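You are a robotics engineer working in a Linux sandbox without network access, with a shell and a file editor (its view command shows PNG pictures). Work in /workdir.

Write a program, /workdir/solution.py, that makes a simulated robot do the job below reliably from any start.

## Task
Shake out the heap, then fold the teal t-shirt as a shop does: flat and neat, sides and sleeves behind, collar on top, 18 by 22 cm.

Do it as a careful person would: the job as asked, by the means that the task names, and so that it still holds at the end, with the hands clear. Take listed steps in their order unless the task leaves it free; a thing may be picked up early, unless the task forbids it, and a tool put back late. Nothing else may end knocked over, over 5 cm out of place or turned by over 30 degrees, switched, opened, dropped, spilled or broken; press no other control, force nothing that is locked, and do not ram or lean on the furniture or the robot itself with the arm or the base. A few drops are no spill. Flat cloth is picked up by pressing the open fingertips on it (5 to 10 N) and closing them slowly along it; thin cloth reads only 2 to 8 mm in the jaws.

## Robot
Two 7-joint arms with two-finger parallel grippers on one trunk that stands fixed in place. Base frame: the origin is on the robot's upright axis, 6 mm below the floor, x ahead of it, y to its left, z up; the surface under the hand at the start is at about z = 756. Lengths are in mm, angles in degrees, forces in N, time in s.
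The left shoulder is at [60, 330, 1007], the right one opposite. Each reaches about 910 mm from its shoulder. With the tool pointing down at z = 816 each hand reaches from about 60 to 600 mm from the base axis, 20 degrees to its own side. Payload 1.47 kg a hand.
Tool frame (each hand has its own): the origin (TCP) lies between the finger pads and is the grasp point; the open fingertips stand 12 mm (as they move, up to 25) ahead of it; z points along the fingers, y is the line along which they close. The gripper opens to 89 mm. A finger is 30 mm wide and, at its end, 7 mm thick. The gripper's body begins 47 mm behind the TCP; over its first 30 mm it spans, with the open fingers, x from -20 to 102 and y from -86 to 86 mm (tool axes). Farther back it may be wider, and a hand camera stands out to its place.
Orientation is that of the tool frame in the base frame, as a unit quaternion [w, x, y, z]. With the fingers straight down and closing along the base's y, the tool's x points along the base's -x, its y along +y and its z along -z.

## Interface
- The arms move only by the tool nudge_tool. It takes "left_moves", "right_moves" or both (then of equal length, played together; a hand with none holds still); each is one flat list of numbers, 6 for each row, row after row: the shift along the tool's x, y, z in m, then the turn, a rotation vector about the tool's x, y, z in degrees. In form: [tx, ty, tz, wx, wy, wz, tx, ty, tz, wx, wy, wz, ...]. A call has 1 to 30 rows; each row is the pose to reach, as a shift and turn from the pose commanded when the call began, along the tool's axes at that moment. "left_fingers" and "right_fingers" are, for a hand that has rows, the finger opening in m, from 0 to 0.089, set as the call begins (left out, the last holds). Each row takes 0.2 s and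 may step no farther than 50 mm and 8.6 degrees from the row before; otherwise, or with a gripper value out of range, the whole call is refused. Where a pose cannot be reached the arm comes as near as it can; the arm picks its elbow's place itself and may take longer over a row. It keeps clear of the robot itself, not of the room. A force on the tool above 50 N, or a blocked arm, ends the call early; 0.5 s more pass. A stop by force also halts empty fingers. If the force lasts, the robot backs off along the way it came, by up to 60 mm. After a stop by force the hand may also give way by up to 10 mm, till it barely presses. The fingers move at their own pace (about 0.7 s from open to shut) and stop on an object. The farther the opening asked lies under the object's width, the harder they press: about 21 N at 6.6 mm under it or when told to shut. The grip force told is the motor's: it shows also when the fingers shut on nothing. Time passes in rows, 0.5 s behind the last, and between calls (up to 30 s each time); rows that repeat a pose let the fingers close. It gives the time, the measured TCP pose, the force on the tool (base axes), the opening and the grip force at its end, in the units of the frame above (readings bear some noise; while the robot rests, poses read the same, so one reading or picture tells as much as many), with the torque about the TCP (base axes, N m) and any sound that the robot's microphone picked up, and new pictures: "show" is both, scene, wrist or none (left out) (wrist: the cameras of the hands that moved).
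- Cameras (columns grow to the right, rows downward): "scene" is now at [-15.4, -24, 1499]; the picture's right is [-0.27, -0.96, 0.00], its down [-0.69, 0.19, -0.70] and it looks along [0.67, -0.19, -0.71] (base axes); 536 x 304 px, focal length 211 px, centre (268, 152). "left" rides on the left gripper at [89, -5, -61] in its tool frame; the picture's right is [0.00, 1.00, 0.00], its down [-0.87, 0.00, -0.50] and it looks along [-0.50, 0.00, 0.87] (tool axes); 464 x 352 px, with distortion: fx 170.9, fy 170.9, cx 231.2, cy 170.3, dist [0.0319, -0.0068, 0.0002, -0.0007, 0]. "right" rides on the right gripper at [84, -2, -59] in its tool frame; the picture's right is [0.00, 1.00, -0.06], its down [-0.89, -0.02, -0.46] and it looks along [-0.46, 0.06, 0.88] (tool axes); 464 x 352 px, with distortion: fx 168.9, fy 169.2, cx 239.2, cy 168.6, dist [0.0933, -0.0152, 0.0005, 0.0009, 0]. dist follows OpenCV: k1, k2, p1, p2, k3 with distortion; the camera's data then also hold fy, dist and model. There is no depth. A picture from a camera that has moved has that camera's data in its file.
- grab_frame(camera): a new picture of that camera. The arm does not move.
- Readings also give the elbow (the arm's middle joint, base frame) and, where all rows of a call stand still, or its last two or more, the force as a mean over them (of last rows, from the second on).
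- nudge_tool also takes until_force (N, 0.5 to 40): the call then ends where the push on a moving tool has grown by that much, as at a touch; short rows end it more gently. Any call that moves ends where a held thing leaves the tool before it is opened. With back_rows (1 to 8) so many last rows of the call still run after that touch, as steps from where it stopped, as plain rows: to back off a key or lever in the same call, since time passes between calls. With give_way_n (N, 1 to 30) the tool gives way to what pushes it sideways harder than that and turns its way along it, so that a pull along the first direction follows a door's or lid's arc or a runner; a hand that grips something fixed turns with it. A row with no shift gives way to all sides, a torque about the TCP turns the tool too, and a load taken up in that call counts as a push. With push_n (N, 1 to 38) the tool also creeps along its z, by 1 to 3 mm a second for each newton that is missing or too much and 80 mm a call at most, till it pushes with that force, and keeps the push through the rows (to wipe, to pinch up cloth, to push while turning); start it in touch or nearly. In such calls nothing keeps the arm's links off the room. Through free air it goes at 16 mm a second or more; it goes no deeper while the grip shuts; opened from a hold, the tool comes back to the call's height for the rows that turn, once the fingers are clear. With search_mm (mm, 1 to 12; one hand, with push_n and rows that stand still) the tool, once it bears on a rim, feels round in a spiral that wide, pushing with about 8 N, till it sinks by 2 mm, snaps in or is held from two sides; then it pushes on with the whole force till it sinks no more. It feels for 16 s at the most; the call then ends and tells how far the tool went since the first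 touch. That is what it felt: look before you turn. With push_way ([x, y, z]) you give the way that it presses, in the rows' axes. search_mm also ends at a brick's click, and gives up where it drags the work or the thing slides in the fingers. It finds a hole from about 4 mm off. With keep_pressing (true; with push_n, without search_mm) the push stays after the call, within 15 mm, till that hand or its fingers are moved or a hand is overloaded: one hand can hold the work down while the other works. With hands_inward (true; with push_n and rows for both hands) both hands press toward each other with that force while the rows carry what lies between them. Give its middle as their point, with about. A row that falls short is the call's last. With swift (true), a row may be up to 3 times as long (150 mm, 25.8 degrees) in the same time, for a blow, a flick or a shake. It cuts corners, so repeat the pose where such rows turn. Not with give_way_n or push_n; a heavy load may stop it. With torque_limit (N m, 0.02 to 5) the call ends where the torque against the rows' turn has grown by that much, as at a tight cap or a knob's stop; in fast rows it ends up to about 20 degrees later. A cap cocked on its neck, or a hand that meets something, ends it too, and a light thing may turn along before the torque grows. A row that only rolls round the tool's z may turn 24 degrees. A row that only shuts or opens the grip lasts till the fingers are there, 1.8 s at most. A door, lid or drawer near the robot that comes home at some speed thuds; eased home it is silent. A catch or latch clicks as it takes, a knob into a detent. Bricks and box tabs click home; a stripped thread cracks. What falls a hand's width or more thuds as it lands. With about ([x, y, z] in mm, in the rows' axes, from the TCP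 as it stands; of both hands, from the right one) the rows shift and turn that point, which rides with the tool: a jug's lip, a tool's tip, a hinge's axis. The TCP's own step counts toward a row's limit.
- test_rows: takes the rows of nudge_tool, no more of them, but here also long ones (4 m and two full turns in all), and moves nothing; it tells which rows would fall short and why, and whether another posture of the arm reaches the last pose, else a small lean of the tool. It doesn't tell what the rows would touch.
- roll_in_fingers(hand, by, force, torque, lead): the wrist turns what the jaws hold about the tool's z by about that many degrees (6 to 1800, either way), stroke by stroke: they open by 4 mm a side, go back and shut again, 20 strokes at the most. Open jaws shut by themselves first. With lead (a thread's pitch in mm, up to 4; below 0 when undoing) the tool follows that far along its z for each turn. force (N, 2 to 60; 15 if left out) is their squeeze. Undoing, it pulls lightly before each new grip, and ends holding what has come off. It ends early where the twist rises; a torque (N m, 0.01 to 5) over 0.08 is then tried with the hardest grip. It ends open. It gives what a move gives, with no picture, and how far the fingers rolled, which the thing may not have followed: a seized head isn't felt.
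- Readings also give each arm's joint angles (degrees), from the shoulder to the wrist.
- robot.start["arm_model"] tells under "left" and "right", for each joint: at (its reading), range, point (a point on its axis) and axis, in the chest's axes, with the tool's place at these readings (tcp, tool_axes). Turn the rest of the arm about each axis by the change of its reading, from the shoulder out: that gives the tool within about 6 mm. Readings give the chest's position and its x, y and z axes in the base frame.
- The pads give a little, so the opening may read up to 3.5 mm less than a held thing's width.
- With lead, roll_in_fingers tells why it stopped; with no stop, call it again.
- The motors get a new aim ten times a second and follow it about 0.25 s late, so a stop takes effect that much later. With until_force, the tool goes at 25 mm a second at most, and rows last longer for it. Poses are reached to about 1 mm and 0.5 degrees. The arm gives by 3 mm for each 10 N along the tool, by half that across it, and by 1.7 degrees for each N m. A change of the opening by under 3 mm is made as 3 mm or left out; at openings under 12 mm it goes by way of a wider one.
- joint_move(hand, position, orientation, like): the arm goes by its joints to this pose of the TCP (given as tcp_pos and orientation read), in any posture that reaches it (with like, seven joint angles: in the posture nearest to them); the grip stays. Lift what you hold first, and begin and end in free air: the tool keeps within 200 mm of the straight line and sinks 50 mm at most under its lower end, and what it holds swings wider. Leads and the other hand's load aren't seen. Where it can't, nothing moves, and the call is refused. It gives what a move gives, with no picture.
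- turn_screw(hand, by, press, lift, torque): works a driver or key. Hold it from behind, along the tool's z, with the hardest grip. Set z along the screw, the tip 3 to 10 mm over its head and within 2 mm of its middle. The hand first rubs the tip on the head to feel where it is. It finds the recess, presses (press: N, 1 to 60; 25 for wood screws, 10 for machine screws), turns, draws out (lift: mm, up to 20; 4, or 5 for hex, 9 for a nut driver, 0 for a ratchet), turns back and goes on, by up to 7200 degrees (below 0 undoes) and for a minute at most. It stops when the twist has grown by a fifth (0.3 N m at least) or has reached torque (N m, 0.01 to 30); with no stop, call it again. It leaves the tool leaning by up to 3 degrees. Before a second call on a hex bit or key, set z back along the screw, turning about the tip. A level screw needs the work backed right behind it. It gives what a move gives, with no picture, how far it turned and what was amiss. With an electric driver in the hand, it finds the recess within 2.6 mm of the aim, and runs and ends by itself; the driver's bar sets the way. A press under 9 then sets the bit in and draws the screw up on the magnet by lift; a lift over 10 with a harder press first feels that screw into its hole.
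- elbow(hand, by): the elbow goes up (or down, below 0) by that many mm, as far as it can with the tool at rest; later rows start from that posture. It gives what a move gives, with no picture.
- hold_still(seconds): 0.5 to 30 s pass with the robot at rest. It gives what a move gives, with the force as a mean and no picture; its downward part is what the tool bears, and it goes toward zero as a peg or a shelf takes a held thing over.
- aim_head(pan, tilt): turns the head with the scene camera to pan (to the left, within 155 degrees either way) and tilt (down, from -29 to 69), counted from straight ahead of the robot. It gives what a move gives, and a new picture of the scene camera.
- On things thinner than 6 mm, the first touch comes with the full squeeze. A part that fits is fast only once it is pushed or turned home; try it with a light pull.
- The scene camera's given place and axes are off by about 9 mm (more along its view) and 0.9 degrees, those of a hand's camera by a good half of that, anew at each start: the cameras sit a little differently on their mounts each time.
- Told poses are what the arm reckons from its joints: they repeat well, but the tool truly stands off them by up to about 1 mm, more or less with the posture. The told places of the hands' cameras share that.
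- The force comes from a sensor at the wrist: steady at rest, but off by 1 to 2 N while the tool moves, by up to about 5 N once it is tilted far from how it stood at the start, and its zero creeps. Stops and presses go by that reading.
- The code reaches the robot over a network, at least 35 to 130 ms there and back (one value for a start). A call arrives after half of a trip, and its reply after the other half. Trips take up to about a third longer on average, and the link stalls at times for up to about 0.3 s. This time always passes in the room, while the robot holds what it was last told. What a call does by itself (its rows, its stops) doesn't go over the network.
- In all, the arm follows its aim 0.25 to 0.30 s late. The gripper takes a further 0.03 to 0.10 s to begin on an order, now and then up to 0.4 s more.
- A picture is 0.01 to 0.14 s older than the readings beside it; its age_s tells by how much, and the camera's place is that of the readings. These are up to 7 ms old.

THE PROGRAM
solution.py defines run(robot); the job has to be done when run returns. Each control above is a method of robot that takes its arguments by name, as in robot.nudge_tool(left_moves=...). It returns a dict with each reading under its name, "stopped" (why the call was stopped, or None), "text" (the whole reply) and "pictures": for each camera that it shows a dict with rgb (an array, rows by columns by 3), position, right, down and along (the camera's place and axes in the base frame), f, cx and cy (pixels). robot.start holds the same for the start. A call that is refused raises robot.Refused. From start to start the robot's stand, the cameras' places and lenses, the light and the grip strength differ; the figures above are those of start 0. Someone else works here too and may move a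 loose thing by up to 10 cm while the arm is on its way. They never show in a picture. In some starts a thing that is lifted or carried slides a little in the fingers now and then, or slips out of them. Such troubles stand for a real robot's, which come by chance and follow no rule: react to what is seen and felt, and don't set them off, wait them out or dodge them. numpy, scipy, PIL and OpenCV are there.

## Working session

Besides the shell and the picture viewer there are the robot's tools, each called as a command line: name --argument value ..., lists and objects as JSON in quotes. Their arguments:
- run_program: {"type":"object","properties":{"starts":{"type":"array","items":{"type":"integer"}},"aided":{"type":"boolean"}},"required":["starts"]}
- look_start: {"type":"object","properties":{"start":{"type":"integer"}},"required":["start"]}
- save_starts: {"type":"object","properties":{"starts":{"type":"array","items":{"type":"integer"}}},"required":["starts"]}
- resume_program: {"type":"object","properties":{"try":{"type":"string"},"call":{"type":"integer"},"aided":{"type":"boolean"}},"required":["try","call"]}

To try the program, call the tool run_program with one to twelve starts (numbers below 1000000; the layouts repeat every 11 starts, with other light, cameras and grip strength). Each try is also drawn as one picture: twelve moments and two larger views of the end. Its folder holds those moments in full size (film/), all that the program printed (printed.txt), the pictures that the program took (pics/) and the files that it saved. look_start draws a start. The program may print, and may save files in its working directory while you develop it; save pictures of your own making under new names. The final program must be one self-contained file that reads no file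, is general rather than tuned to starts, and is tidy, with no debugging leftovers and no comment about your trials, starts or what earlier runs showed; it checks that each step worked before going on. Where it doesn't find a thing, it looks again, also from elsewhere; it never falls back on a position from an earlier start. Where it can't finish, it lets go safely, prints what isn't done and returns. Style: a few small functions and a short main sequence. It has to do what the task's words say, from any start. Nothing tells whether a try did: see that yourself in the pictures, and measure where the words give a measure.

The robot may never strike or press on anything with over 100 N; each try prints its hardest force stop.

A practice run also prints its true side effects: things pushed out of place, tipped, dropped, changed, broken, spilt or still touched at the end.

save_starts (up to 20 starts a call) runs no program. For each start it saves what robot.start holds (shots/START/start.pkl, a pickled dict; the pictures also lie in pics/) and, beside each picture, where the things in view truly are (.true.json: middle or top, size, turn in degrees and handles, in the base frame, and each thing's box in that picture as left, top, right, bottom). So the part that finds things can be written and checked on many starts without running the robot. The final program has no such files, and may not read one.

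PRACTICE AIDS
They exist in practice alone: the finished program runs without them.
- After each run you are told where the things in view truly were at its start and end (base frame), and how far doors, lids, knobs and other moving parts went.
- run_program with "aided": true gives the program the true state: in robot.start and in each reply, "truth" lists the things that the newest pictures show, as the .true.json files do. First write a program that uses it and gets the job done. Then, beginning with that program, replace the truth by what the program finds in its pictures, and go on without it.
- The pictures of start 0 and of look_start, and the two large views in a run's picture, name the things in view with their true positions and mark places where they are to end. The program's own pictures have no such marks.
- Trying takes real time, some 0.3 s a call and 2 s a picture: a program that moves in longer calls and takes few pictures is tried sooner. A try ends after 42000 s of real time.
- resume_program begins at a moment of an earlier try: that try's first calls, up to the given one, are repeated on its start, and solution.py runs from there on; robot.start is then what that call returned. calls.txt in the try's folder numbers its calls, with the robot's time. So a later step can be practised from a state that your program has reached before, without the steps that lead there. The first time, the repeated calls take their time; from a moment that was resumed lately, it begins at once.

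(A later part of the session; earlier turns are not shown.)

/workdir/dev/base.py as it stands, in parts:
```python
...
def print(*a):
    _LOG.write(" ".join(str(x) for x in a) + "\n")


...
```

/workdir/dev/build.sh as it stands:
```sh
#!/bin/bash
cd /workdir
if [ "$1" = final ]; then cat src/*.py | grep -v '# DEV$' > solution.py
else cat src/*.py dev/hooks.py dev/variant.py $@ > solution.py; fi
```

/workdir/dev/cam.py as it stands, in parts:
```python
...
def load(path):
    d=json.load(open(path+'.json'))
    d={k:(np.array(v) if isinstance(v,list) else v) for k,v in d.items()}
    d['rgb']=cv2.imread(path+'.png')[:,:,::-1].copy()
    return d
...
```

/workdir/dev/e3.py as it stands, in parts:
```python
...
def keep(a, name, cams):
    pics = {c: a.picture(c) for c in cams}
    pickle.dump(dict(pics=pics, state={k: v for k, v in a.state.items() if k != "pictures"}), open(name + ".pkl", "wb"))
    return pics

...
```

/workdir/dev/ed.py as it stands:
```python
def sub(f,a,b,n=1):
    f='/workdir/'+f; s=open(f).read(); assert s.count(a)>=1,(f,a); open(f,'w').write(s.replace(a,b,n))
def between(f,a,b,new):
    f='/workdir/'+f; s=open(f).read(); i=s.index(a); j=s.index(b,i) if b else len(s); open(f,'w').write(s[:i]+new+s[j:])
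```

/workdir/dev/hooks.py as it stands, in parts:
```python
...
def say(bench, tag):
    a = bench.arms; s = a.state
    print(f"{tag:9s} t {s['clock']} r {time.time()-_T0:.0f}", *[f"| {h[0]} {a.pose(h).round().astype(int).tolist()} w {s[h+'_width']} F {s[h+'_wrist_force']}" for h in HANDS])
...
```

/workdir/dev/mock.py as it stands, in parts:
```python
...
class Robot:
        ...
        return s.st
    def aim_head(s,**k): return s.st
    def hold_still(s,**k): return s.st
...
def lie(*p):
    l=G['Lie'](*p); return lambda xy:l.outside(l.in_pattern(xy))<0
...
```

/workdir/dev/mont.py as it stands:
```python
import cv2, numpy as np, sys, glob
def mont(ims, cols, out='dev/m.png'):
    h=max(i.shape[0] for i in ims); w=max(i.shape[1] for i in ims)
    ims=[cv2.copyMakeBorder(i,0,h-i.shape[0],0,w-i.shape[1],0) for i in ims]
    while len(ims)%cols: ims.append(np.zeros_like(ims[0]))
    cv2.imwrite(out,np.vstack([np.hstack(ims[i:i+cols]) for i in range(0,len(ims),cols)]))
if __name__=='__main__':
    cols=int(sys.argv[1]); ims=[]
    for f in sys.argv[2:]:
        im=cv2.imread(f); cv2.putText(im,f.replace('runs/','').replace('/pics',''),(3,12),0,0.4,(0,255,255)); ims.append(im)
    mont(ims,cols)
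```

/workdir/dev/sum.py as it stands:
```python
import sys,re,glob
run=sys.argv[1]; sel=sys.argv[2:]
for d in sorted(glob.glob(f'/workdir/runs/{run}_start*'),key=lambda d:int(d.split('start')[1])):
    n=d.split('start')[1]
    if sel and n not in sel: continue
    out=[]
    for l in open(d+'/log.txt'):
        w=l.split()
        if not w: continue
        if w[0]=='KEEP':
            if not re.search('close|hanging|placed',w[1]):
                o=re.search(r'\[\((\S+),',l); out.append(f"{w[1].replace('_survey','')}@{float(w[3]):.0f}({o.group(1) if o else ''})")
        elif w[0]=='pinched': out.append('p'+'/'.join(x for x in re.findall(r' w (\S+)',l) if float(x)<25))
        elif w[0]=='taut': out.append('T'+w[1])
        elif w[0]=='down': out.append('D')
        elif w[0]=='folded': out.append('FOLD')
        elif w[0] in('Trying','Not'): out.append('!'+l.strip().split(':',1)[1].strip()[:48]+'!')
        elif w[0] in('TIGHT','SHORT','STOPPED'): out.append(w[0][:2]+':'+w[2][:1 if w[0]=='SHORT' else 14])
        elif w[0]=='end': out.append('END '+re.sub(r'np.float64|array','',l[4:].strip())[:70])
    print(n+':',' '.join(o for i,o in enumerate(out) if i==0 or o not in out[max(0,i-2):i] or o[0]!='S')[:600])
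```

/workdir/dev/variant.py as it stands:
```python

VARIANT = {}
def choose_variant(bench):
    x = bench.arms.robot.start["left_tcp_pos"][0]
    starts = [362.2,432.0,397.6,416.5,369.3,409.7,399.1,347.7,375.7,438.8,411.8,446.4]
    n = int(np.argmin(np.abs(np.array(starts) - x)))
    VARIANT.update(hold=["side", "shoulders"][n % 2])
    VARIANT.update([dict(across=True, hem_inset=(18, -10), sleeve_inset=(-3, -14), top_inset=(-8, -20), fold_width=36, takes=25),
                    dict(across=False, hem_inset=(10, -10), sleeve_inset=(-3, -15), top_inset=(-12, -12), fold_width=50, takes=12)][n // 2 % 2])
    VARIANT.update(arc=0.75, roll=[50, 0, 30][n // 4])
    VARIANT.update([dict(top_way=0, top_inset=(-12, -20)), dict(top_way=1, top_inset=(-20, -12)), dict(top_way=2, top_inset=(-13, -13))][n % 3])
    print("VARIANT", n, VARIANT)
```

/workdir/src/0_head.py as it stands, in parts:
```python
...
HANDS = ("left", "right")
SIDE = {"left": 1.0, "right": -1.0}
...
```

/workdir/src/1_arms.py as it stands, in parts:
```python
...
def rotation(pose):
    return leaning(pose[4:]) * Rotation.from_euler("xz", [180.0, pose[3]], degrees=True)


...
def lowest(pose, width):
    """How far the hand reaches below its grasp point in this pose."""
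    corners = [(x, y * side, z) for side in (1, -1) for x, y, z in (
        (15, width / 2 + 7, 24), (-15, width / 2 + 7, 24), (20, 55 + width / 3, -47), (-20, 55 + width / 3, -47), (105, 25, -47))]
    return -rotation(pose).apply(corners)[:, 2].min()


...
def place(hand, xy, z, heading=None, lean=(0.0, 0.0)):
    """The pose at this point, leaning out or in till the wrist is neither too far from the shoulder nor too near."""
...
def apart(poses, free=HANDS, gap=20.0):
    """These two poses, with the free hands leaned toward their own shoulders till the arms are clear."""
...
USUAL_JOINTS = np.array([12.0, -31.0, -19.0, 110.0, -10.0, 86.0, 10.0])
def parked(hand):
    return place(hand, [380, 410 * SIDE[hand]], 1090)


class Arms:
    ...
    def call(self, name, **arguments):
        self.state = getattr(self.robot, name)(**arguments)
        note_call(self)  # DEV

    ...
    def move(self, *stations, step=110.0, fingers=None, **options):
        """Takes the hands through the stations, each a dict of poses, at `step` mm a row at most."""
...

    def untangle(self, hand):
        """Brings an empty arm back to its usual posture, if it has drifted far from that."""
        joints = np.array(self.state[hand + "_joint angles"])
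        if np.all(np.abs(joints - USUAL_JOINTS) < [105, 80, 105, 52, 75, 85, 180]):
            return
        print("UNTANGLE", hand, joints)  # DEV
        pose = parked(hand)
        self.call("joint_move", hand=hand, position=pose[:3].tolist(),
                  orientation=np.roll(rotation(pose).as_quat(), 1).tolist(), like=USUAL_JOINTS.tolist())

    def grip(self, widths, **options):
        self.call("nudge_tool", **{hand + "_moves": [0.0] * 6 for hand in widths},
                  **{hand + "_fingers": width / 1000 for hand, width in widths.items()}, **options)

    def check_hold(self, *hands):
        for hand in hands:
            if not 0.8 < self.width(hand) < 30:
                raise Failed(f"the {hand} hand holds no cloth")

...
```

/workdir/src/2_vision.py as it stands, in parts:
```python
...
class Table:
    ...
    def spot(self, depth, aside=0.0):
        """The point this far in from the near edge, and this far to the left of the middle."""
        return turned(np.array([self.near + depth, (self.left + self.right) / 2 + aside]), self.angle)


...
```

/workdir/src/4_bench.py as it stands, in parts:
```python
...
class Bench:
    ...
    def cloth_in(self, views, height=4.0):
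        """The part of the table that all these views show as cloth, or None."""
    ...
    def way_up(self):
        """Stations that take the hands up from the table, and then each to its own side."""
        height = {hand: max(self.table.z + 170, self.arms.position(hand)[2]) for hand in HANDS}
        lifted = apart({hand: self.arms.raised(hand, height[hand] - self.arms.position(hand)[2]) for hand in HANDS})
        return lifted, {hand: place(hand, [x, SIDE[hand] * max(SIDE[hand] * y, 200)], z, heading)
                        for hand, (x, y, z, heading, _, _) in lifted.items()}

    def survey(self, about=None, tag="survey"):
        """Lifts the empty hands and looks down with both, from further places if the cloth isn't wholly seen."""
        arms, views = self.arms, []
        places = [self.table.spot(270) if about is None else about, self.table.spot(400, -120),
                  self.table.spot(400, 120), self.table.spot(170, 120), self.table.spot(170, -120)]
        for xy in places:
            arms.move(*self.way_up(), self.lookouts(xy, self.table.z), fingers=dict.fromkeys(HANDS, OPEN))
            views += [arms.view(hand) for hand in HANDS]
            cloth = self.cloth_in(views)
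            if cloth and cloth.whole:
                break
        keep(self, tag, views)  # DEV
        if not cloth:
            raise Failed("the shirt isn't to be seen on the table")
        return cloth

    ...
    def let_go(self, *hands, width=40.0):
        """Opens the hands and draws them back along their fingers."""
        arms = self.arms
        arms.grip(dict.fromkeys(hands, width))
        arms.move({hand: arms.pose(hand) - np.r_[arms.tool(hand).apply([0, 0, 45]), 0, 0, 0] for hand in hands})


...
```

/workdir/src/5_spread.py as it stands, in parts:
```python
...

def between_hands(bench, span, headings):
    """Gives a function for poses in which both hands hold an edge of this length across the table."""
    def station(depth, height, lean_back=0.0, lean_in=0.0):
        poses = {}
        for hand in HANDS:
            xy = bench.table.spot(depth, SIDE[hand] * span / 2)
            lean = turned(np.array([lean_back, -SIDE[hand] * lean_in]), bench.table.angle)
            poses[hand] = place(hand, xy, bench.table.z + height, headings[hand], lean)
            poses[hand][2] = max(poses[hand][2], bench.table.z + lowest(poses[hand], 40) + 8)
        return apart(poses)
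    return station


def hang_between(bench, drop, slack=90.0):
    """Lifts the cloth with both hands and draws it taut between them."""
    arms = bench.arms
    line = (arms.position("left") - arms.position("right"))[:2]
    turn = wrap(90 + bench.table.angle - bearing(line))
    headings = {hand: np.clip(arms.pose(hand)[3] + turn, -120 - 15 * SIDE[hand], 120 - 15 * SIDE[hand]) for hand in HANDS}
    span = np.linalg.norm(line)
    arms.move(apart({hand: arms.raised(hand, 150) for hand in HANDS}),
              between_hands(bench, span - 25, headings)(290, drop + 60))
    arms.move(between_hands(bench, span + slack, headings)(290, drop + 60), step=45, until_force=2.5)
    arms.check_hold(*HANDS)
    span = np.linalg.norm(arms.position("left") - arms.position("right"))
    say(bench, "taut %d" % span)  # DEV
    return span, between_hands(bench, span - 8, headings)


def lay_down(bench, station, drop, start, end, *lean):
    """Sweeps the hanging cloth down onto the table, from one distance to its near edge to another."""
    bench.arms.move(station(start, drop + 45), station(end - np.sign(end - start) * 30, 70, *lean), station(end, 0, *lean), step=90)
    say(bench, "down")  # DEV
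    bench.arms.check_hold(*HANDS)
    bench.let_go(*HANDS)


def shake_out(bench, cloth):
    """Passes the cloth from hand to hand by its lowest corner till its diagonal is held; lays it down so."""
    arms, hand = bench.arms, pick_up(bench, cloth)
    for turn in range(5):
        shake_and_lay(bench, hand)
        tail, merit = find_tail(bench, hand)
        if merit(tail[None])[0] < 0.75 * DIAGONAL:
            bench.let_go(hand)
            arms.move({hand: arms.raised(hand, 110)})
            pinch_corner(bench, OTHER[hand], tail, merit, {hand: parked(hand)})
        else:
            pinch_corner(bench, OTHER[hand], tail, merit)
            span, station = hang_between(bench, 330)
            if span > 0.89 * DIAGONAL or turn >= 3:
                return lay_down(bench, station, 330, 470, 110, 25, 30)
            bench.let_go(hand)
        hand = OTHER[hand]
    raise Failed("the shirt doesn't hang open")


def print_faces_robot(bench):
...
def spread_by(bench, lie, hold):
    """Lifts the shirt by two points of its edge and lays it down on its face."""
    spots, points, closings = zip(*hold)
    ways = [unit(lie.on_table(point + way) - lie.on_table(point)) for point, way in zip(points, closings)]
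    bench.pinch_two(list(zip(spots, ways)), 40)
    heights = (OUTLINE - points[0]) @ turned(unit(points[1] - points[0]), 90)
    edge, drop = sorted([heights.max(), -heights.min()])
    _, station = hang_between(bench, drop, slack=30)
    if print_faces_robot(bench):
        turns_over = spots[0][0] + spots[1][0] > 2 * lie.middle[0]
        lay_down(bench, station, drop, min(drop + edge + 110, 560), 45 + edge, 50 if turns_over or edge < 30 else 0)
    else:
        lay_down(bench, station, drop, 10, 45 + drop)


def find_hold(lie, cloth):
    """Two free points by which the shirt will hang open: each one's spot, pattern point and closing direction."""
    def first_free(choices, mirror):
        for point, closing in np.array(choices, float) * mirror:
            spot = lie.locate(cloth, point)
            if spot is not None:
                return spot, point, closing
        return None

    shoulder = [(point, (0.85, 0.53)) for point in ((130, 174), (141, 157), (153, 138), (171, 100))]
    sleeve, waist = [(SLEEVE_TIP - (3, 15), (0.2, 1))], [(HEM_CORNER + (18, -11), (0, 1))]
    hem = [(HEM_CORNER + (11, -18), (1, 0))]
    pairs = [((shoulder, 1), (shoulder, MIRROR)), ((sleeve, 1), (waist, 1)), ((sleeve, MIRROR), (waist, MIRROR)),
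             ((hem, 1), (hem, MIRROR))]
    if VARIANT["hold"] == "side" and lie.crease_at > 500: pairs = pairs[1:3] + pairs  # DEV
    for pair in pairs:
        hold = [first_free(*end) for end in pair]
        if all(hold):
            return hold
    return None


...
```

```bash
cd /workdir && cat shots/0/pics/*scene*.true.json | head -60; cat runs/006_start5/calls.txt | cut -c1-120 | head -70
```

```text
{"time_s": 0.0, "things": [{"name": "teal t-shirt", "centre": [614.0, -243.0, 793.0], "corners": [[527.0, -181.0, 777.0], [603.0, -326.0, 757.0], [698.0, -307.0, 798.0], [657.0, -146.0, 761.0]], "top_z": 875.0, "own_corners": [[540.0, -202.0, 757.0], [579.0, -228.0, 758.0], [669.0, -261.0, 757.0], [576.0, -170.0, 757.0]], "lies_open": 0.17, "neck": [630.0, -207.0, 757.0], "box": [257, 141, 298, 177]}]}1 1.4 s nudge_tool
2 1.4 s grab_frame
3 1.5 s grab_frame
4 3.6 s nudge_tool
5 3.8 s grab_frame
6 3.8 s grab_frame
7 5.8 s nudge_tool
8 8.5 s nudge_tool
9 10.3 s aim_head
10 12.1 s nudge_tool
11 12.1 s grab_frame
12 12.2 s grab_frame
13 15.2 s nudge_tool
14 15.3 s grab_frame
15 17.7 s nudge_tool
16 20.3 s nudge_tool
17 22.3 s nudge_tool
18 24.2 s nudge_tool
19 27.7 s nudge_tool
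20 27.7 s grab_frame
21 29.4 s nudge_tool
22 29.4 s grab_frame
23 31.2 s nudge_tool
24 34.4 s nudge_tool
25 37.0 s nudge_tool
26 39.6 s nudge_tool
27 42.9 s nudge_tool
28 44.1 s nudge_tool
29 46.1 s nudge_tool
30 46.1 s grab_frame
31 46.1 s grab_frame
32 47.5 s nudge_tool
33 47.5 s grab_frame
34 47.5 s grab_frame
35 50.0 s nudge_tool
36 51.2 s nudge_tool
37 53.1 s nudge_tool
38 55.0 s nudge_tool
39 57.0 s nudge_tool
40 58.9 s nudge_tool
41 59.0 s grab_frame
42 61.8 s nudge_tool
43 62.9 s nudge_tool
44 65.5 s nudge_tool
45 65.5 s grab_frame
46 65.5 s grab_frame
47 68.5 s nudge_tool
48 70.0 s nudge_tool
49 71.8 s nudge_tool
50 73.8 s nudge_tool
51 76.2 s nudge_tool
52 77.9 s nudge_tool
53 78.0 s grab_frame
54 81.5 s nudge_tool
55 83.5 s nudge_tool
56 86.0 s nudge_tool
57 86.0 s grab_frame
58 86.1 s grab_frame
59 89.0 s nudge_tool
60 90.6 s nudge_tool
61 93.1 s nudge_tool
62 94.7 s nudge_tool
63 96.5 s nudge_tool
64 98.4 s nudge_tool
65 98.4 s grab_frame
66 101.3 s nudge_tool
67 102.5 s nudge_tool
68 104.5 s nudge_tool
69 104.5 s grab_frame
70 104.5 s grab_frame
```

```bash
cd /workdir && python3 dev/v.py 6 -s 2.6 '006_start5/k*survey.pkl' '006_start6/k*survey.pkl' '006_start8/k*survey.pkl' && python3 -c "
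import cv2; print(cv2.imread('dev/m.png').shape)"
```

```text
(956, 1758, 3)
```

View /workdir/dev/m.png

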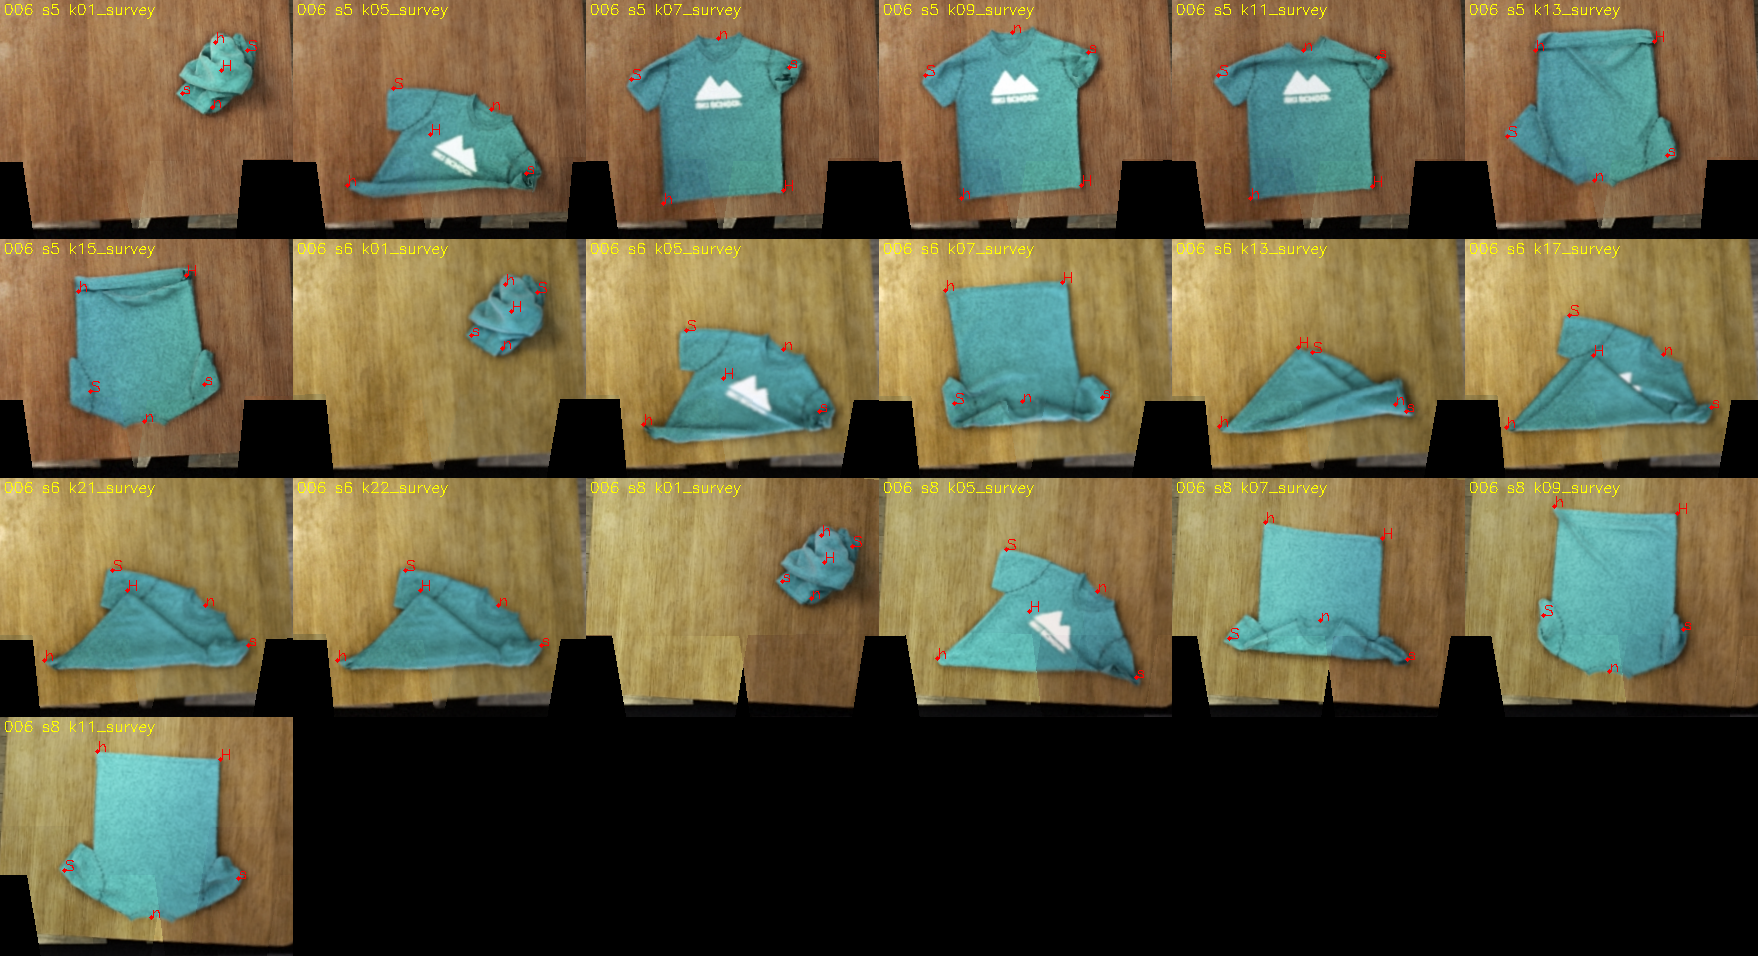

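```bash
cd /workdir && cat > /tmp/ed1.py <<'EOF'
from ed import *
between('src/5_spread.py','def between_hands','def hang_between','''def between_hands(bench, span, headings):
    """Gives a function for poses in which both hands hold an edge of this length across the table."""
    def station(depth, height):
        poses = {}
        for hand in HANDS:
            poses[hand] = place(hand, bench.table.spot(depth, SIDE[hand] * span / 2), bench.table.z + height, headings[hand])
            poses[hand][2] = max(poses[hand][2], bench.table.z + lowest(poses[hand], 40) + 8)
        return apart(poses)
    return station


''')
between('src/5_spread.py','def lay_down','def shake_out','''def lay_down(bench, station, drop, start, end):
    """Sweeps the hanging cloth down onto the table, from one distance to its near edge to another."""
    bench.arms.move(station(start, drop + 45), station(end - np.sign(end - start) * 30, 70), station(end, 0), step=90)
    say(bench, "down")  # DEV
    bench.arms.check_hold(*HANDS)


def lay_diagonal(bench, station):
    """Lays the shirt down doubled along its diagonal, and once more the other way if its print shows."""
    lay_down(bench, station, 330, 470, 110)
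    view = bench.arms.view("scene")
    keep(bench, "diag", [view])  # DEV
    cloth = bench.cloth_in([view], 8)
    print("diag print", cloth and cloth.print_area)  # DEV
    if cloth and cloth.print_area > 1500:
        bench.arms.move(station(90, 300), station(50, 375), step=90)
        lay_down(bench, station, 330, 50, 410)
    bench.let_go(*HANDS)


''')
sub('src/5_spread.py','return lay_down(bench, station, 330, 470, 110, 25, 30)','return lay_diagonal(bench, station)')
between('src/5_spread.py','    if print_faces_robot(bench):','def find_hold','''    if VARIANT["shake"]:
        low, high = station(290, drop + 30), station(290, drop + 130)
        bench.arms.move(high, high, low, high, high, low, high, high, step=140)
    toward_robot = print_faces_robot(bench) if edge < 30 else spots[0][0] + spots[1][0] < 2 * lie.middle[0]
    start, end = (min(drop + edge + 110, 560), 55 + edge) if toward_robot else (10, 45 + drop)
    lay_down(bench, station, drop, start, end)
    if edge < 30 and VARIANT["wipe"]:
        bench.arms.grip(dict.fromkeys(HANDS, 30))
        bench.arms.move(station(end + np.sign(end - start) * 60, 0), step=30)
    bench.let_go(*HANDS)


''')
between('src/1_arms.py','    def untangle','    def grip','''    def tangled(self, hand):
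        """Whether an arm has drifted far from its usual posture."""
        return np.any(np.abs(self.state[hand + "_joint angles"] - USUAL_JOINTS) > [95, 80, 90, 52, 75, 85, 180])

    def untangle(self, hand):
        print("UNTANGLE", hand, self.state[hand + "_joint angles"])  # DEV
        pose = parked(hand)
        self.call("joint_move", hand=hand, position=pose[:3].tolist(),
                  orientation=np.roll(rotation(pose).as_quat(), 1).tolist(), like=USUAL_JOINTS.tolist())

''')
sub('src/4_bench.py','''        for xy in places:
''','''        for hand in filter(arms.tangled, HANDS):
            arms.move(*self.way_up())
            arms.untangle(hand)
        for xy in places:
''')
sub('dev/variant.py','''    VARIANT.update(hold=["side", "shoulders"][n % 2])''','''    VARIANT.update(hold=["side", "shoulders", "shoulders"][n % 3], shake=n % 2, wipe=n in (0, 9, 1, 2, 7, 8))''')
sub('dev/variant.py','dict(top_way=2, top_inset=(-13, -13))][n % 3])','dict(top_way=2, top_inset=(-13, -13))][(n + n // 3) % 3])')
sub('dev/mock.py',"    def aim_head","    def joint_move(s,**k): print('JOINT MOVE',k['hand']); return s.st\n    def aim_head")
EOF
PYTHONPATH=dev python3 /tmp/ed1.py && dev/build.sh && python3 dev/mock.py 1 1 2>&1 | cut -c1-150 | grep -v -E '^(over|pinched|  locate)' | tail -50
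python3 - <<'EOF'
import sys; sys.path.insert(0,'/workdir/dev')
import re,glob
# joints at the ends of ordinary moves in 006
import pickle, numpy as np
J=[]
for f in glob.glob('/workdir/runs/006_start*/k*.pkl'):
    s=pickle.load(open(f,'rb'))['state']
    J+=[s['left_joint angles'],s['right_joint angles']]
J=np.array(J); print(np.percentile(J,[0,5,50,95,100],axis=0).round())
EOF
```

```text
VARIANT 1 {'hold': 'shoulders', 'shake': 1, 'wipe': True, 'across': True, 'hem_inset': (18, -10), 'sleeve_inset': (-3, -14), 'top_inset': (-20, -12), 
KEEP 01_survey t 7.0 []
fit 102.0 297.7 size 0.900 axis 2 crease 1000 0 | 82.0 209.4 size 0.900 axis 280 crease -5 -90 | print 0.0 sleeve 321
  slender 0.029
KEEP 02_close t 8.6 []
laid      t 18.7 r 2 | l [380, 410, 1090, 14, 0, 0] w 89.0 F [0.0, 0.0, 0.0] | r [478, -300, 806, 60, 0, 0] w 4 F [0.0, 0.0, 0.0]
KEEP 03_laid t 18.7 []
KEEP 04_close t 23.3 []
laid      t 33.6 r 2 | l [478, 300, 806, -60, 0, 0] w 4 F [0.0, 0.0, 0.0] | r [380, -410, 1090, -14, 0, 0] w 40.0 F [0.0, 0.0, 0.0]
KEEP 05_laid t 33.6 []
KEEP 06_close t 35.0 []
taut 487  t 41.7 r 2 | l [518, 244, 1146, -60, 0, 0] w 4 F [0.0, 0.0, 0.0] | r [518, -244, 1146, 88, 0, 0] w 4 F [0.0, 0.0, 0.0]
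down      t 44.1 r 2 | l [338, 240, 788, -60, 0, 0] w 4 F [0.0, 0.0, 0.0] | r [338, -240, 788, 88, 0, 0] w 4 F [0.0, 0.0, 0.0]
KEEP 07_diag t 44.1 []
diag print 0.0
KEEP 08_survey t 47.5 []
fit 27.5 79.9 size 0.900 axis 259 crease 1000 0 | 0.7 4.5 size 0.990 axis 322 crease 65 -138 | print 0.0 sleeve 118
  slender 0.914
plan 108 left (0, 1) [629.  36. 782. -96.   0.   0.]
taut 336  t 58.5 r 3 | l [518, 168, 1164, -58, 0, 0] w 4 F [0.0, 0.0, 0.0] | r [518, -168, 1164, 58, 0, 0] w 4 F [0.0, 0.0, 0.0]
down      t 63.5 r 3 | l [621, 164, 788, -58, 0, 0] w 4 F [0.0, 0.0, 0.0] | r [621, -164, 788, 58, 0, 0] w 4 F [0.0, 0.0, 0.0]
KEEP 09_survey t 66.7 []
fit 0.6 1.5 size 0.989 axis 180 crease 1000 0 | 0.9 1.8 size 0.989 axis 180 crease 229 24 | print 0.0 sleeve 0
  slender 1.027
side 1 [(array([ 707.99896352, -142.40186589]), array([ 1.03657705e-04, -9.99999995e-01])), (array([ 421.39854878, -230.7996891 ]), array([ 1.03657705
plan 233 left (1, 0) [ 421. -231.  783.    0.   16.  -25.]
folded    t 77.9 r 4 | l [419, 27, 807, 0, 0, -50] w 4 F [0.0, 0.0, 0.0] | r [708, -60, 810, 0, 24, -40] w 4 F [0.0, 0.0, 0.0]
KEEP 10_placed t 77.9 []
KEEP 11_side1 t 81.5 []
after side 1 0.6296204084874572 [509.87640773  -0.65403672] 180.0002510061247 0.9906962390413584 88.22762049085476 90.21204040096679
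side -1 [(array([706.40004381, 146.39992114]), array([-4.38088332e-06,  1.00000000e+00])), (array([419.40006133, 232.80001314]), array([-4.38088332e-0
plan 233 right (0, 1) [419. 233. 783.   0.  16.  25.]
folded    t 92.5 r 4 | l [708, 64, 810, 0, 23, 40] w 4 F [0.0, 0.0, 0.0] | r [419, -23, 807, 0, 0, 50] w 4 F [0.0, 0.0, 0.0]
KEEP 12_placed t 92.5 []
KEEP 13_side2 t 96.1 []
half [ 5.12000013e+02 -1.18283792e-04] 424.00072722256203 176.0005169425427 [(array([323.59994743, -74.39991238]), array([ 4.38088332e-06, -1.00000000
plan 331 right (1, 0) [324. -74. 783.   0.  22.  21.]
folded    t 106.5 r 5 | l [700, 76, 816, 0, -9, -16] w 4 F [0.0, 0.0, 0.0] | r [700, -76, 816, 0, -9, 16] w 4 F [0.0, 0.0, 0.0]
KEEP 14_placed t 106.5 []
KEEP 15_half t 110.1 []
end (array([6.15000000e+02, 4.38088332e-06]), np.float64(218.00075350983877), np.float64(175.99994742771128))

[[-116.  -58.  -40.   50.  -29.   30. -104.]
 [ -25.  -34.  -33.   66.  -19.   33.  -64.]
 [  20.  -18.   -5.  112.   -2.   69.   16.]
 [  53.   13.   41.  143.   10.  106.   44.]
 [  59.   21.  102.  158.   34.  116.   74.]]
```

run_program --starts '[0,1,2,3,4,5,6,7,8,9,10,11]' --aided true

```text
start 0: the program ran to its end; ended at 220 s after 134 calls; force stops 0; side effects: none; picture: runs/009_start0/film.png
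truly, at the start (base frame, mm): teal t-shirt middle [614.0, -243.0, 793.0], its own corners (two of the hem, then the upper outer ends) [[540.0, -202.0, 757.0], [579.0, -228.0, 758.0], [669.0, -261.0, 757.0], [576.0, -170.0, 757.0]], the middle of its top edge [630.0, -207.0, 757.0], 17% lying open
truly, at the end (base frame, mm): teal t-shirt middle [412.0, 20.0, 770.0], its own corners (two of the hem, then the upper outer ends) [[329.0, -12.0, 766.0], [329.0, 73.0, 767.0], [388.0, -1.0, 767.0], [383.0, 38.0, 762.0]], the middle of its top edge [296.0, 16.0, 757.0], 29% lying open

start 1: the program ran to its end; ended at 106 s after 61 calls; force stops 0; side effects: none; picture: runs/009_start1/film.png
truly, at the start (base frame, mm): teal t-shirt middle [576.0, -271.0, 787.0], its own corners (two of the hem, then the upper outer ends) [[495.0, -270.0, 755.0], [567.0, -265.0, 755.0], [610.0, -376.0, 755.0], [528.0, -190.0, 755.0]], the middle of its top edge [659.0, -303.0, 757.0], 20% lying open
truly, at the end (base frame, mm): teal t-shirt middle [490.0, -57.0, 759.0], its own corners (two of the hem, then the upper outer ends) [[726.0, 62.0, 768.0], [698.0, -185.0, 774.0], [414.0, -39.0, 771.0], [396.0, 165.0, 763.0]], the middle of its top edge [287.0, -73.0, 756.0], 76% lying open

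start 2: the program crashed; ended at 246 s after 140 calls; force stops 0; side effects: none; picture: runs/009_start2/film.png
truly, at the start (base frame, mm): teal t-shirt middle [616.0, -117.0, 785.0], its own corners (two of the hem, then the upper outer ends) [[536.0, -133.0, 753.0], [606.0, -112.0, 753.0], [673.0, -211.0, 753.0], [550.0, -49.0, 753.0]], the middle of its top edge [703.0, -129.0, 755.0], 20% lying open
truly, at the end (base frame, mm): teal t-shirt middle [364.0, 38.0, 772.0], its own corners (two of the hem, then the upper outer ends) [[316.0, -23.0, 762.0], [293.0, 101.0, 759.0], [349.0, 7.0, 770.0], [360.0, -36.0, 769.0]], the middle of its top edge [361.0, 43.0, 786.0], 23% lying open
Traceback (most recent call last):
  File "solution.py", line 980, in run
    fold(bench, *spread(bench))
    ~~~~^^^^^^^^^^^^^^^^^^^^^^^
  File "solution.py", line 971, in fold
    fold_in_half(bench, cloth, lie.axis)
    ~~~~~~~~~~~~^^^^^^^^^^^^^^^^^^^^^^^^
  File "solution.py", line 961, in fold_in_half
    fold_over(bench, grips, targets, VARIANT["fold_width"], 25)
    ~~~~~~~~~^^^^^^^^^^^^^^^^^^^^^^^^^^^^^^^^^^^^^^^^^^^^^^^^^^
  File "solution.py", line 917, in fold_over
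    arms.move(*stations, step=90)
    ~~~~~~~~~^^^^^^^^^^^^^^^^^^^^
  File "solution.py", line 186, in move
    raise Failed(f"the {hand} arm fell short")
<run_path>.Failed: the left arm fell short

During handling of the above exception, another exception occurred:

Traceback (most recent call last):
  File "solution.py", line 984, in run
    bench.survey()
    ~~~~~~~~~~~~^^
  File "solution.py", line 575, in survey
    arms.move(*self.way_up())
    ~~~~~~~~~^^^^^^^^^^^^^^^^
  File "solution.py", line 186, in move
    raise Failed(f"the {hand} arm fell short")
<run_path>.Failed: the left arm fell short

start 3: the program ran to its end; ended at 237 s after 122 calls; force stops 0; side effects: none; picture: runs/009_start3/film.png
truly, at the start (base frame, mm): teal t-shirt middle [616.0, -201.0, 790.0], its own corners (two of the hem, then the upper outer ends) [[535.0, -198.0, 758.0], [607.0, -194.0, 758.0], [650.0, -306.0, 758.0], [568.0, -119.0, 758.0]], the middle of its top edge [698.0, -233.0, 760.0], 20% lying open
truly, at the end (base frame, mm): teal t-shirt middle [384.0, 12.0, 776.0], its own corners (two of the hem, then the upper outer ends) [[316.0, -123.0, 765.0], [318.0, 65.0, 768.0], [377.0, 76.0, 784.0], [343.0, 38.0, 762.0]], the middle of its top edge [390.0, 14.0, 790.0], 24% lying open

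start 4: the program ran to its end; ended at 152 s after 88 calls; force stops 0; side effects: none; picture: runs/009_start4/film.png
truly, at the start (base frame, mm): teal t-shirt middle [600.0, -184.0, 792.0], its own corners (two of the hem, then the upper outer ends) [[519.0, -192.0, 760.0], [590.0, -179.0, 760.0], [646.0, -284.0, 760.0], [542.0, -109.0, 760.0]], the middle of its top edge [685.0, -206.0, 762.0], 20% lying open
truly, at the end (base frame, mm): teal t-shirt middle [657.0, 33.0, 774.0], its own corners (two of the hem, then the upper outer ends) [[702.0, 60.0, 770.0], [699.0, -17.0, 768.0], [694.0, 74.0, 772.0], [728.0, 37.0, 760.0]], the middle of its top edge [710.0, 0.0, 799.0], 27% lying open

start 5: the program ran to its end; ended at 151 s after 89 calls; force stops 0; side effects: none; picture: runs/009_start5/film.png
truly, at the start (base frame, mm): teal t-shirt middle [609.0, -190.0, 780.0], its own corners (two of the hem, then the upper outer ends) [[690.0, -179.0, 748.0], [619.0, -195.0, 748.0], [559.0, -92.0, 748.0], [670.0, -263.0, 748.0]], the middle of its top edge [523.0, -172.0, 750.0], 20% lying open
truly, at the end (base frame, mm): teal t-shirt middle [614.0, 31.0, 761.0], its own corners (two of the hem, then the upper outer ends) [[698.0, 58.0, 762.0], [697.0, -16.0, 756.0], [601.0, 68.0, 766.0], [666.0, 39.0, 756.0]], the middle of its top edge [736.0, 39.0, 748.0], 29% lying open

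start 6: the program ran to its end; ended at 216 s after 115 calls; force stops 0; side effects: none; picture: runs/009_start6/film.png
truly, at the start (base frame, mm): teal t-shirt middle [602.0, -182.0, 780.0], its own corners (two of the hem, then the upper outer ends) [[682.0, -170.0, 748.0], [612.0, -187.0, 748.0], [551.0, -84.0, 748.0], [663.0, -254.0, 748.0]], the middle of its top edge [516.0, -164.0, 750.0], 20% lying open
truly, at the end (base frame, mm): teal t-shirt middle [676.0, 38.0, 763.0], its own corners (two of the hem, then the upper outer ends) [[714.0, 88.0, 749.0], [715.0, -16.0, 758.0], [713.0, 33.0, 760.0], [722.0, 10.0, 748.0]], the middle of its top edge [815.0, 39.0, 748.0], 24% lying open

start 7: the program crashed; ended at 146 s after 80 calls; force stops 2, the hardest at 139 N; side effects: ski tee is still touched; picture: runs/009_start7/film.png
truly, at the start (base frame, mm): teal t-shirt middle [602.0, -129.0, 782.0], its own corners (two of the hem, then the upper outer ends) [[523.0, -144.0, 751.0], [592.0, -125.0, 751.0], [658.0, -225.0, 750.0], [539.0, -60.0, 750.0]], the middle of its top edge [690.0, -143.0, 752.0], 20% lying open
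truly, at the end (base frame, mm): teal t-shirt middle [391.0, 58.0, 777.0], its own corners (two of the hem, then the upper outer ends) [[602.0, 109.0, 755.0], [539.0, -9.0, 764.0], [418.0, 58.0, 824.0], [436.0, 117.0, 781.0]], the middle of its top edge [300.0, 84.0, 825.0], 33% lying open
Traceback (most recent call last):
  File "solution.py", line 980, in run
    fold(bench, *spread(bench))
    ~~~~^^^^^^^^^^^^^^^^^^^^^^^
  File "solution.py", line 971, in fold
    fold_in_half(bench, cloth, lie.axis)
    ~~~~~~~~~~~~^^^^^^^^^^^^^^^^^^^^^^^^
  File "solution.py", line 961, in fold_in_half
    fold_over(bench, grips, targets, VARIANT["fold_width"], 25)
    ~~~~~~~~~^^^^^^^^^^^^^^^^^^^^^^^^^^^^^^^^^^^^^^^^^^^^^^^^^^
  File "solution.py", line 917, in fold_over
    arms.move(*stations, step=90)
    ~~~~~~~~~^^^^^^^^^^^^^^^^^^^^
  File "solution.py", line 182, in move
    raise Failed("a move was stopped: " + self.state["stopped"])
<run_path>.Failed: a move was stopped: stopped in row 2 (left hand): the force on the tool passed its limit at 122 N (the readings are from after the stop) (hand on the other arm); the commanded pose is now the measured one

During handling of the above exception, another exception occurred:

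Traceback (most recent call last):
  File "solution.py", line 983, in run
    put_down(bench)
    ~~~~~~~~^^^^^^^
  File "solution.py", line 893, in put_down
    arms.move(apart({hand: place(hand, arms.position(hand), table.z + 80, arms.pose(hand)[3]) for hand in HANDS}))
    ~~~~~~~~~^^^^^^^^^^^^^^^^^^^^^^^^^^^^^^^^^^^^^^^^^^^^^^^^^^^^^^^^^^^^^^^^^^^^^^^^^^^^^^^^^^^^^^^^^^^^^^^^^^^^^
  File "solution.py", line 182, in move
    raise Failed("a move was stopped: " + self.state["stopped"])
<run_path>.Failed: a move was stopped: stopped in row 1 (right hand): the force on the tool passed its limit at 139 N (the readings are from after the stop) (hand on the other arm); the commanded pose is now the measured one

start 8: the program crashed; ended at 225 s after 131 calls; force stops 0; side effects: none; picture: runs/009_start8/film.png
truly, at the start (base frame, mm): teal t-shirt middle [572.0, -233.0, 788.0], its own corners (two of the hem, then the upper outer ends) [[653.0, -230.0, 756.0], [581.0, -239.0, 756.0], [532.0, -130.0, 756.0], [624.0, -311.0, 756.0]], the middle of its top edge [488.0, -205.0, 758.0], 20% lying open
truly, at the end (base frame, mm): teal t-shirt middle [349.0, -15.0, 771.0], its own corners (two of the hem, then the upper outer ends) [[307.0, -38.0, 763.0], [313.0, 34.0, 763.0], [275.0, -35.0, 760.0], [271.0, 24.0, 758.0]], the middle of its top edge [357.0, -30.0, 772.0], 25% lying open
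Traceback (most recent call last):
  File "solution.py", line 980, in run
    fold(bench, *spread(bench))
    ~~~~^^^^^^^^^^^^^^^^^^^^^^^
  File "solution.py", line 971, in fold
    fold_in_half(bench, cloth, lie.axis)
    ~~~~~~~~~~~~^^^^^^^^^^^^^^^^^^^^^^^^
  File "solution.py", line 961, in fold_in_half
    fold_over(bench, grips, targets, VARIANT["fold_width"], 25)
    ~~~~~~~~~^^^^^^^^^^^^^^^^^^^^^^^^^^^^^^^^^^^^^^^^^^^^^^^^^^
  File "solution.py", line 921, in fold_over
    bench.let_go(*HANDS, width=35)
    ~~~~~~~~~~~~^^^^^^^^^^^^^^^^^^
  File "solution.py", line 629, in let_go
    arms.move({hand: arms.pose(hand) - np.r_[arms.tool(hand).apply([0, 0, 45]), 0, 0, 0] for hand in hands})
    ~~~~~~~~~^^^^^^^^^^^^^^^^^^^^^^^^^^^^^^^^^^^^^^^^^^^^^^^^^^^^^^^^^^^^^^^^^^^^^^^^^^^^^^^^^^^^^^^^^^^^^^^
  File "solution.py", line 186, in move
    raise Failed(f"the {hand} arm fell short")
<run_path>.Failed: the left arm fell short

During handling of the above exception, another exception occurred:

Traceback (most recent call last):
  File "solution.py", line 983, in run
    put_down(bench)
    ~~~~~~~~^^^^^^^
  File "solution.py", line 894, in put_down
    bench.let_go(*HANDS)
    ~~~~~~~~~~~~^^^^^^^^
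  File "solution.py", line 629, in let_go
    arms.move({hand: arms.pose(hand) - np.r_[arms.tool(hand).apply([0, 0, 45]), 0, 0, 0] for hand in hands})
    ~~~~~~~~~^^^^^^^^^^^^^^^^^^^^^^^^^^^^^^^^^^^^^^^^^^^^^^^^^^^^^^^^^^^^^^^^^^^^^^^^^^^^^^^^^^^^^^^^^^^^^^^
  File "solution.py", line 186, in move
    raise Failed(f"the {hand} arm fell short")
<run_path>.Failed: the left arm fell short

start 9: the program ran to its end; ended at 221 s after 120 calls; force stops 0; side effects: none; picture: runs/009_start9/film.png
truly, at the start (base frame, mm): teal t-shirt middle [561.0, -248.0, 780.0], its own corners (two of the hem, then the upper outer ends) [[642.0, -248.0, 748.0], [570.0, -255.0, 748.0], [524.0, -144.0, 748.0], [611.0, -328.0, 748.0]], the middle of its top edge [478.0, -218.0, 750.0], 20% lying open
truly, at the end (base frame, mm): teal t-shirt middle [373.0, -23.0, 759.0], its own corners (two of the hem, then the upper outer ends) [[285.0, -70.0, 756.0], [287.0, 28.0, 756.0], [352.0, -59.0, 767.0], [377.0, -53.0, 752.0]], the middle of its top edge [257.0, -8.0, 748.0], 31% lying open

start 10: the program ran to its end; ended at 102 s after 60 calls; force stops 0; side effects: none; picture: runs/009_start10/film.png
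truly, at the start (base frame, mm): teal t-shirt middle [593.0, -212.0, 785.0], its own corners (two of the hem, then the upper outer ends) [[512.0, -217.0, 753.0], [584.0, -206.0, 753.0], [636.0, -314.0, 753.0], [538.0, -135.0, 753.0]], the middle of its top edge [678.0, -237.0, 755.0], 20% lying open
truly, at the end (base frame, mm): teal t-shirt middle [486.0, -3.0, 760.0], its own corners (two of the hem, then the upper outer ends) [[712.0, 123.0, 763.0], [700.0, -139.0, 759.0], [395.0, -81.0, 792.0], [375.0, 208.0, 761.0]], the middle of its top edge [297.0, -42.0, 754.0], 72% lying open

start 11: the program ran to its end; ended at 165 s after 100 calls; force stops 0; side effects: none; picture: runs/009_start11/film.png
truly, at the start (base frame, mm): teal t-shirt middle [615.0, -243.0, 793.0], its own corners (two of the hem, then the upper outer ends) [[541.0, -202.0, 757.0], [579.0, -228.0, 758.0], [669.0, -261.0, 757.0], [576.0, -170.0, 757.0]], the middle of its top edge [630.0, -207.0, 757.0], 17% lying open
truly, at the end (base frame, mm): teal t-shirt middle [464.0, 11.0, 762.0], its own corners (two of the hem, then the upper outer ends) [[535.0, 44.0, 757.0], [391.0, 277.0, 763.0], [673.0, 86.0, 762.0], [324.0, -221.0, 764.0]], the middle of its top edge [550.0, -132.0, 757.0], 65% lying open
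```

```bash
cd /workdir && python3 dev/sum.py 009 && python3 dev/v.py 8 -s 3 '009_start[0-5]/k*[syf12].pkl' && python3 -c "
import cv2; print(cv2.imread('dev/m.png').shape)"
```

```text
0: 01@12(0.17) p4.3 03_laid@26(0.38) p4.0 05_laid@46(0.4) p4.0/3.6 T539 D 07_diag@59(0.66) 08@73(0.69) p3.2 p3.2/2.9 T379 D 09@92(0.94) p2.9 TI:6 p2.9/3.6 T346 D 11@119(0.91) p3.2 p3.2/2.0 T388 D 12@141(0.99) p3.2 TI:-6 p3.2/4.0 FOLD 14_side1@169(0.77) p3.6 p3.6/4.9 FOLD 16_side2@194(0.55) p3.2 p6.5/2.9 FOLD 18_half@219(0.29) END (([399.7727801 ,  23.75319773]), (231.71755696997644), (192.4786685331
1: 01@12(0.2) p4.9 03_laid@32(0.39) p4.1/4.9 T491 D 05_diag@47(0.62) D 06@57(0.64) p3.2 p3.2/3.2 T358 D 07@79(0.96) TI:7 p3.5 p3.5/3.5 SH:l SH:r !the left arm fell short! 08@106(0.76)
2: 01@13(0.2) p3.6 SH:r 03_laid@28(0.38) p4.8/3.6 T508 D 05_diag@42(0.27) 06@51(0.34) p3.6 08_laid@66(0.34) p3.6/3.6 T533 D 10_diag@79(0.63) D 11@88(0.66) p2.8 p2.8/4.1 T370 D 12@113(0.91) TI:0 p2.8 p3.6/2.8 T347 D 14@141(0.89) p3.2 p3.2/3.2 T367 D 15@168(0.96) p4.1 p4.1/3.2 FOLD 17_side1@200(0.71) p4.3 p4.3/4.1 FOLD 19_side2@227(0.49) p4.1 TI:-19 p4.3/4.1 TI:-6 SH:l SH:r !the left arm fell short! TI:-2 TI:8 SH:l SH:r
3: 01@12(0.2) p4.1 03_laid@32(0.34) p4.4/4.1 T525 D 05_diag@46(0.63) D 06@62(0.7) p2.2 p2.2/3.3 T388 D 07@85(0.96) p2.2 p2.2/3.7 T346 D 09@114(0.9) p3.3 p3.3/1.9 T375 D 10@140(0.99) p4.4 TI:-12 p4.4/3.7 FOLD 12_side1@174(0.68) p4.1 p4.1/3.3 FOLD 14_side2@197(0.47) p4.4 TI:-13 p6.3/4.4 TI:-12 SH:l SH:r !the left arm fell short! TI:7 SH:l 15@237(0.24)
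4: 01@12(0.2) p3.6 03_laid@28(0.39) p4.8/3.6 T485 D 05_diag@48(0.65) D 06@56(0.65) p2.3 p2.3/3.1 T346 D 07@82(0.94) p3.6 p3.6/4.0 FOLD 09_side1@104(0.71) p2.7 p3.6/2.7 FOLD 11_side2@124(0.5) p4.4 TI:-8 p4.4/4.0 TI:-7 SH:r FOLD TI:3 SH:l SH:r 13_half@151(0.27) END (([664.58014385,  25.71785437]), (231.84471809264517), (193.7649156853
5: 01@12(0.2) p3.6 03_laid@26(0.37) p4.8/3.6 T459 D 05_diag@40(0.64) D 06@50(0.68) p3.1 p3.1/4.0 T367 D 07@73(0.94) p5.2 p3.1/3.1 FOLD 09_side1@98(0.73) p2.4 p3.1/2.4 FOLD 11_side2@119(0.51) p1.6 p4.0/1.6 FOLD 13_half@151(0.29) END (([630.19198216,  26.41968902]), (234.12194568471784), (192.2922806575
6: 01@14(0.2) p4.8 03_laid@33(0.38) p4.5/4.5 T492 D 05_diag@51(0.63) D 06@62(0.66) p2.4 p2.4/3.6 T360 D 07@82(0.93) p2.1 p2.1/2.7 T330 D 09@113(0.93) p2.4 p2.4/3.3 T396 D 10@134(0.99) p4.5 p4.5/3.6 FOLD 12_side1@162(0.64) p3.9 p3.9/3.9 FOLD 14_side2@187(0.37) p5.1 TI:-16 p3.9/4.8 TI:-16 FOLD 16_half@216(0.24) END (([701.88079494,  40.81795137]), (267.96917375168823), (122.1590159003
7: 01@12(0.2) p4.4 03_laid@31(0.32) p4.8/4.4 T522 D 05_diag@46(0.55) D 06@55(0.65) p2.3 p2.3/3.2 T367 D 07@84(0.93) p4.4 p4.4/3.7 FOLD 09_side1@112(0.64) p3.9 p3.9/3.9 FOLD 11_side2@134(0.38) p2.8 TI:-8 p7.6/2.8 TI:-5 ST:stopped !a move was stopped: stopped in row 2 (left hand)!
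8: 01@13(0.2) p4.5 03_laid@31(0.38) p2.8/4.5 T461 D 05_diag@45(0.66) D 06@56(0.69) p2.4 p2.4/3.1 T372 D 07@80(0.97) p2.8 p2.4/3.1 T339 D 09@115(0.94) p2.4 p2.4/2.8 T376 D 10@139(0.99) p2.4 p2.4/3.1 FOLD 12_side1@176(0.78) p2.8 p2.8/5.2 FOLD 14_side2@204(0.54) p6.3 TI:4 p5.6/5.9 TI:6 SH:l SH:r FOLD SH:l !the left arm fell short!
9: 01@12(0.2) p4.4 03_laid@32(0.39) p4.0/4.8 T483 D 05_diag@44(0.65) D 06@54(0.65) p2.4 p2.4/4.0 T365 D 07@81(0.94) p3.3 p3.3/3.3 T328 D 09@113(0.87) p3.3 p3.3/3.3 T377 D 10@140(0.97) p4.0 p4.0/5.9 FOLD 12_side1@164(0.75) p2.4 p2.4/5.9 FOLD 14_side2@190(0.55) p4.8 p3.3/2.0 FOLD 16_half@221(0.31) END (([356.38637336, -22.983889  ]), (236.5602454921733), (204.84269778171
10: 01@13(0.2) p4.0 03_laid@31(0.42) p4.5/3.5 T483 D 05_diag@45(0.66) D 06@54(0.65) p3.2 p3.2/3.2 T360 D 07@76(0.94) p4.8 p4.8/3.2 SH:l SH:r !the left arm fell short! 08@102(0.72)
11: 01@12(0.17) p4.4 03_laid@27(0.4) p3.6 05_laid@48(0.43) p3.6/7.5 T456 07_laid@73(0.32) p4.0/6.4 T475 D 09_diag@90(0.48) 10@95(0.51) p3.2 p3.2/4.0 T197 D 11@124(0.62) p3.6 13_laid@139(0.41) p3.6/4.0 T539 D 15_diag@154(0.64) 16@160(0.65) !the shirt could not be spread flat! 17@165(0.65)
(1035, 2032, 3)
```

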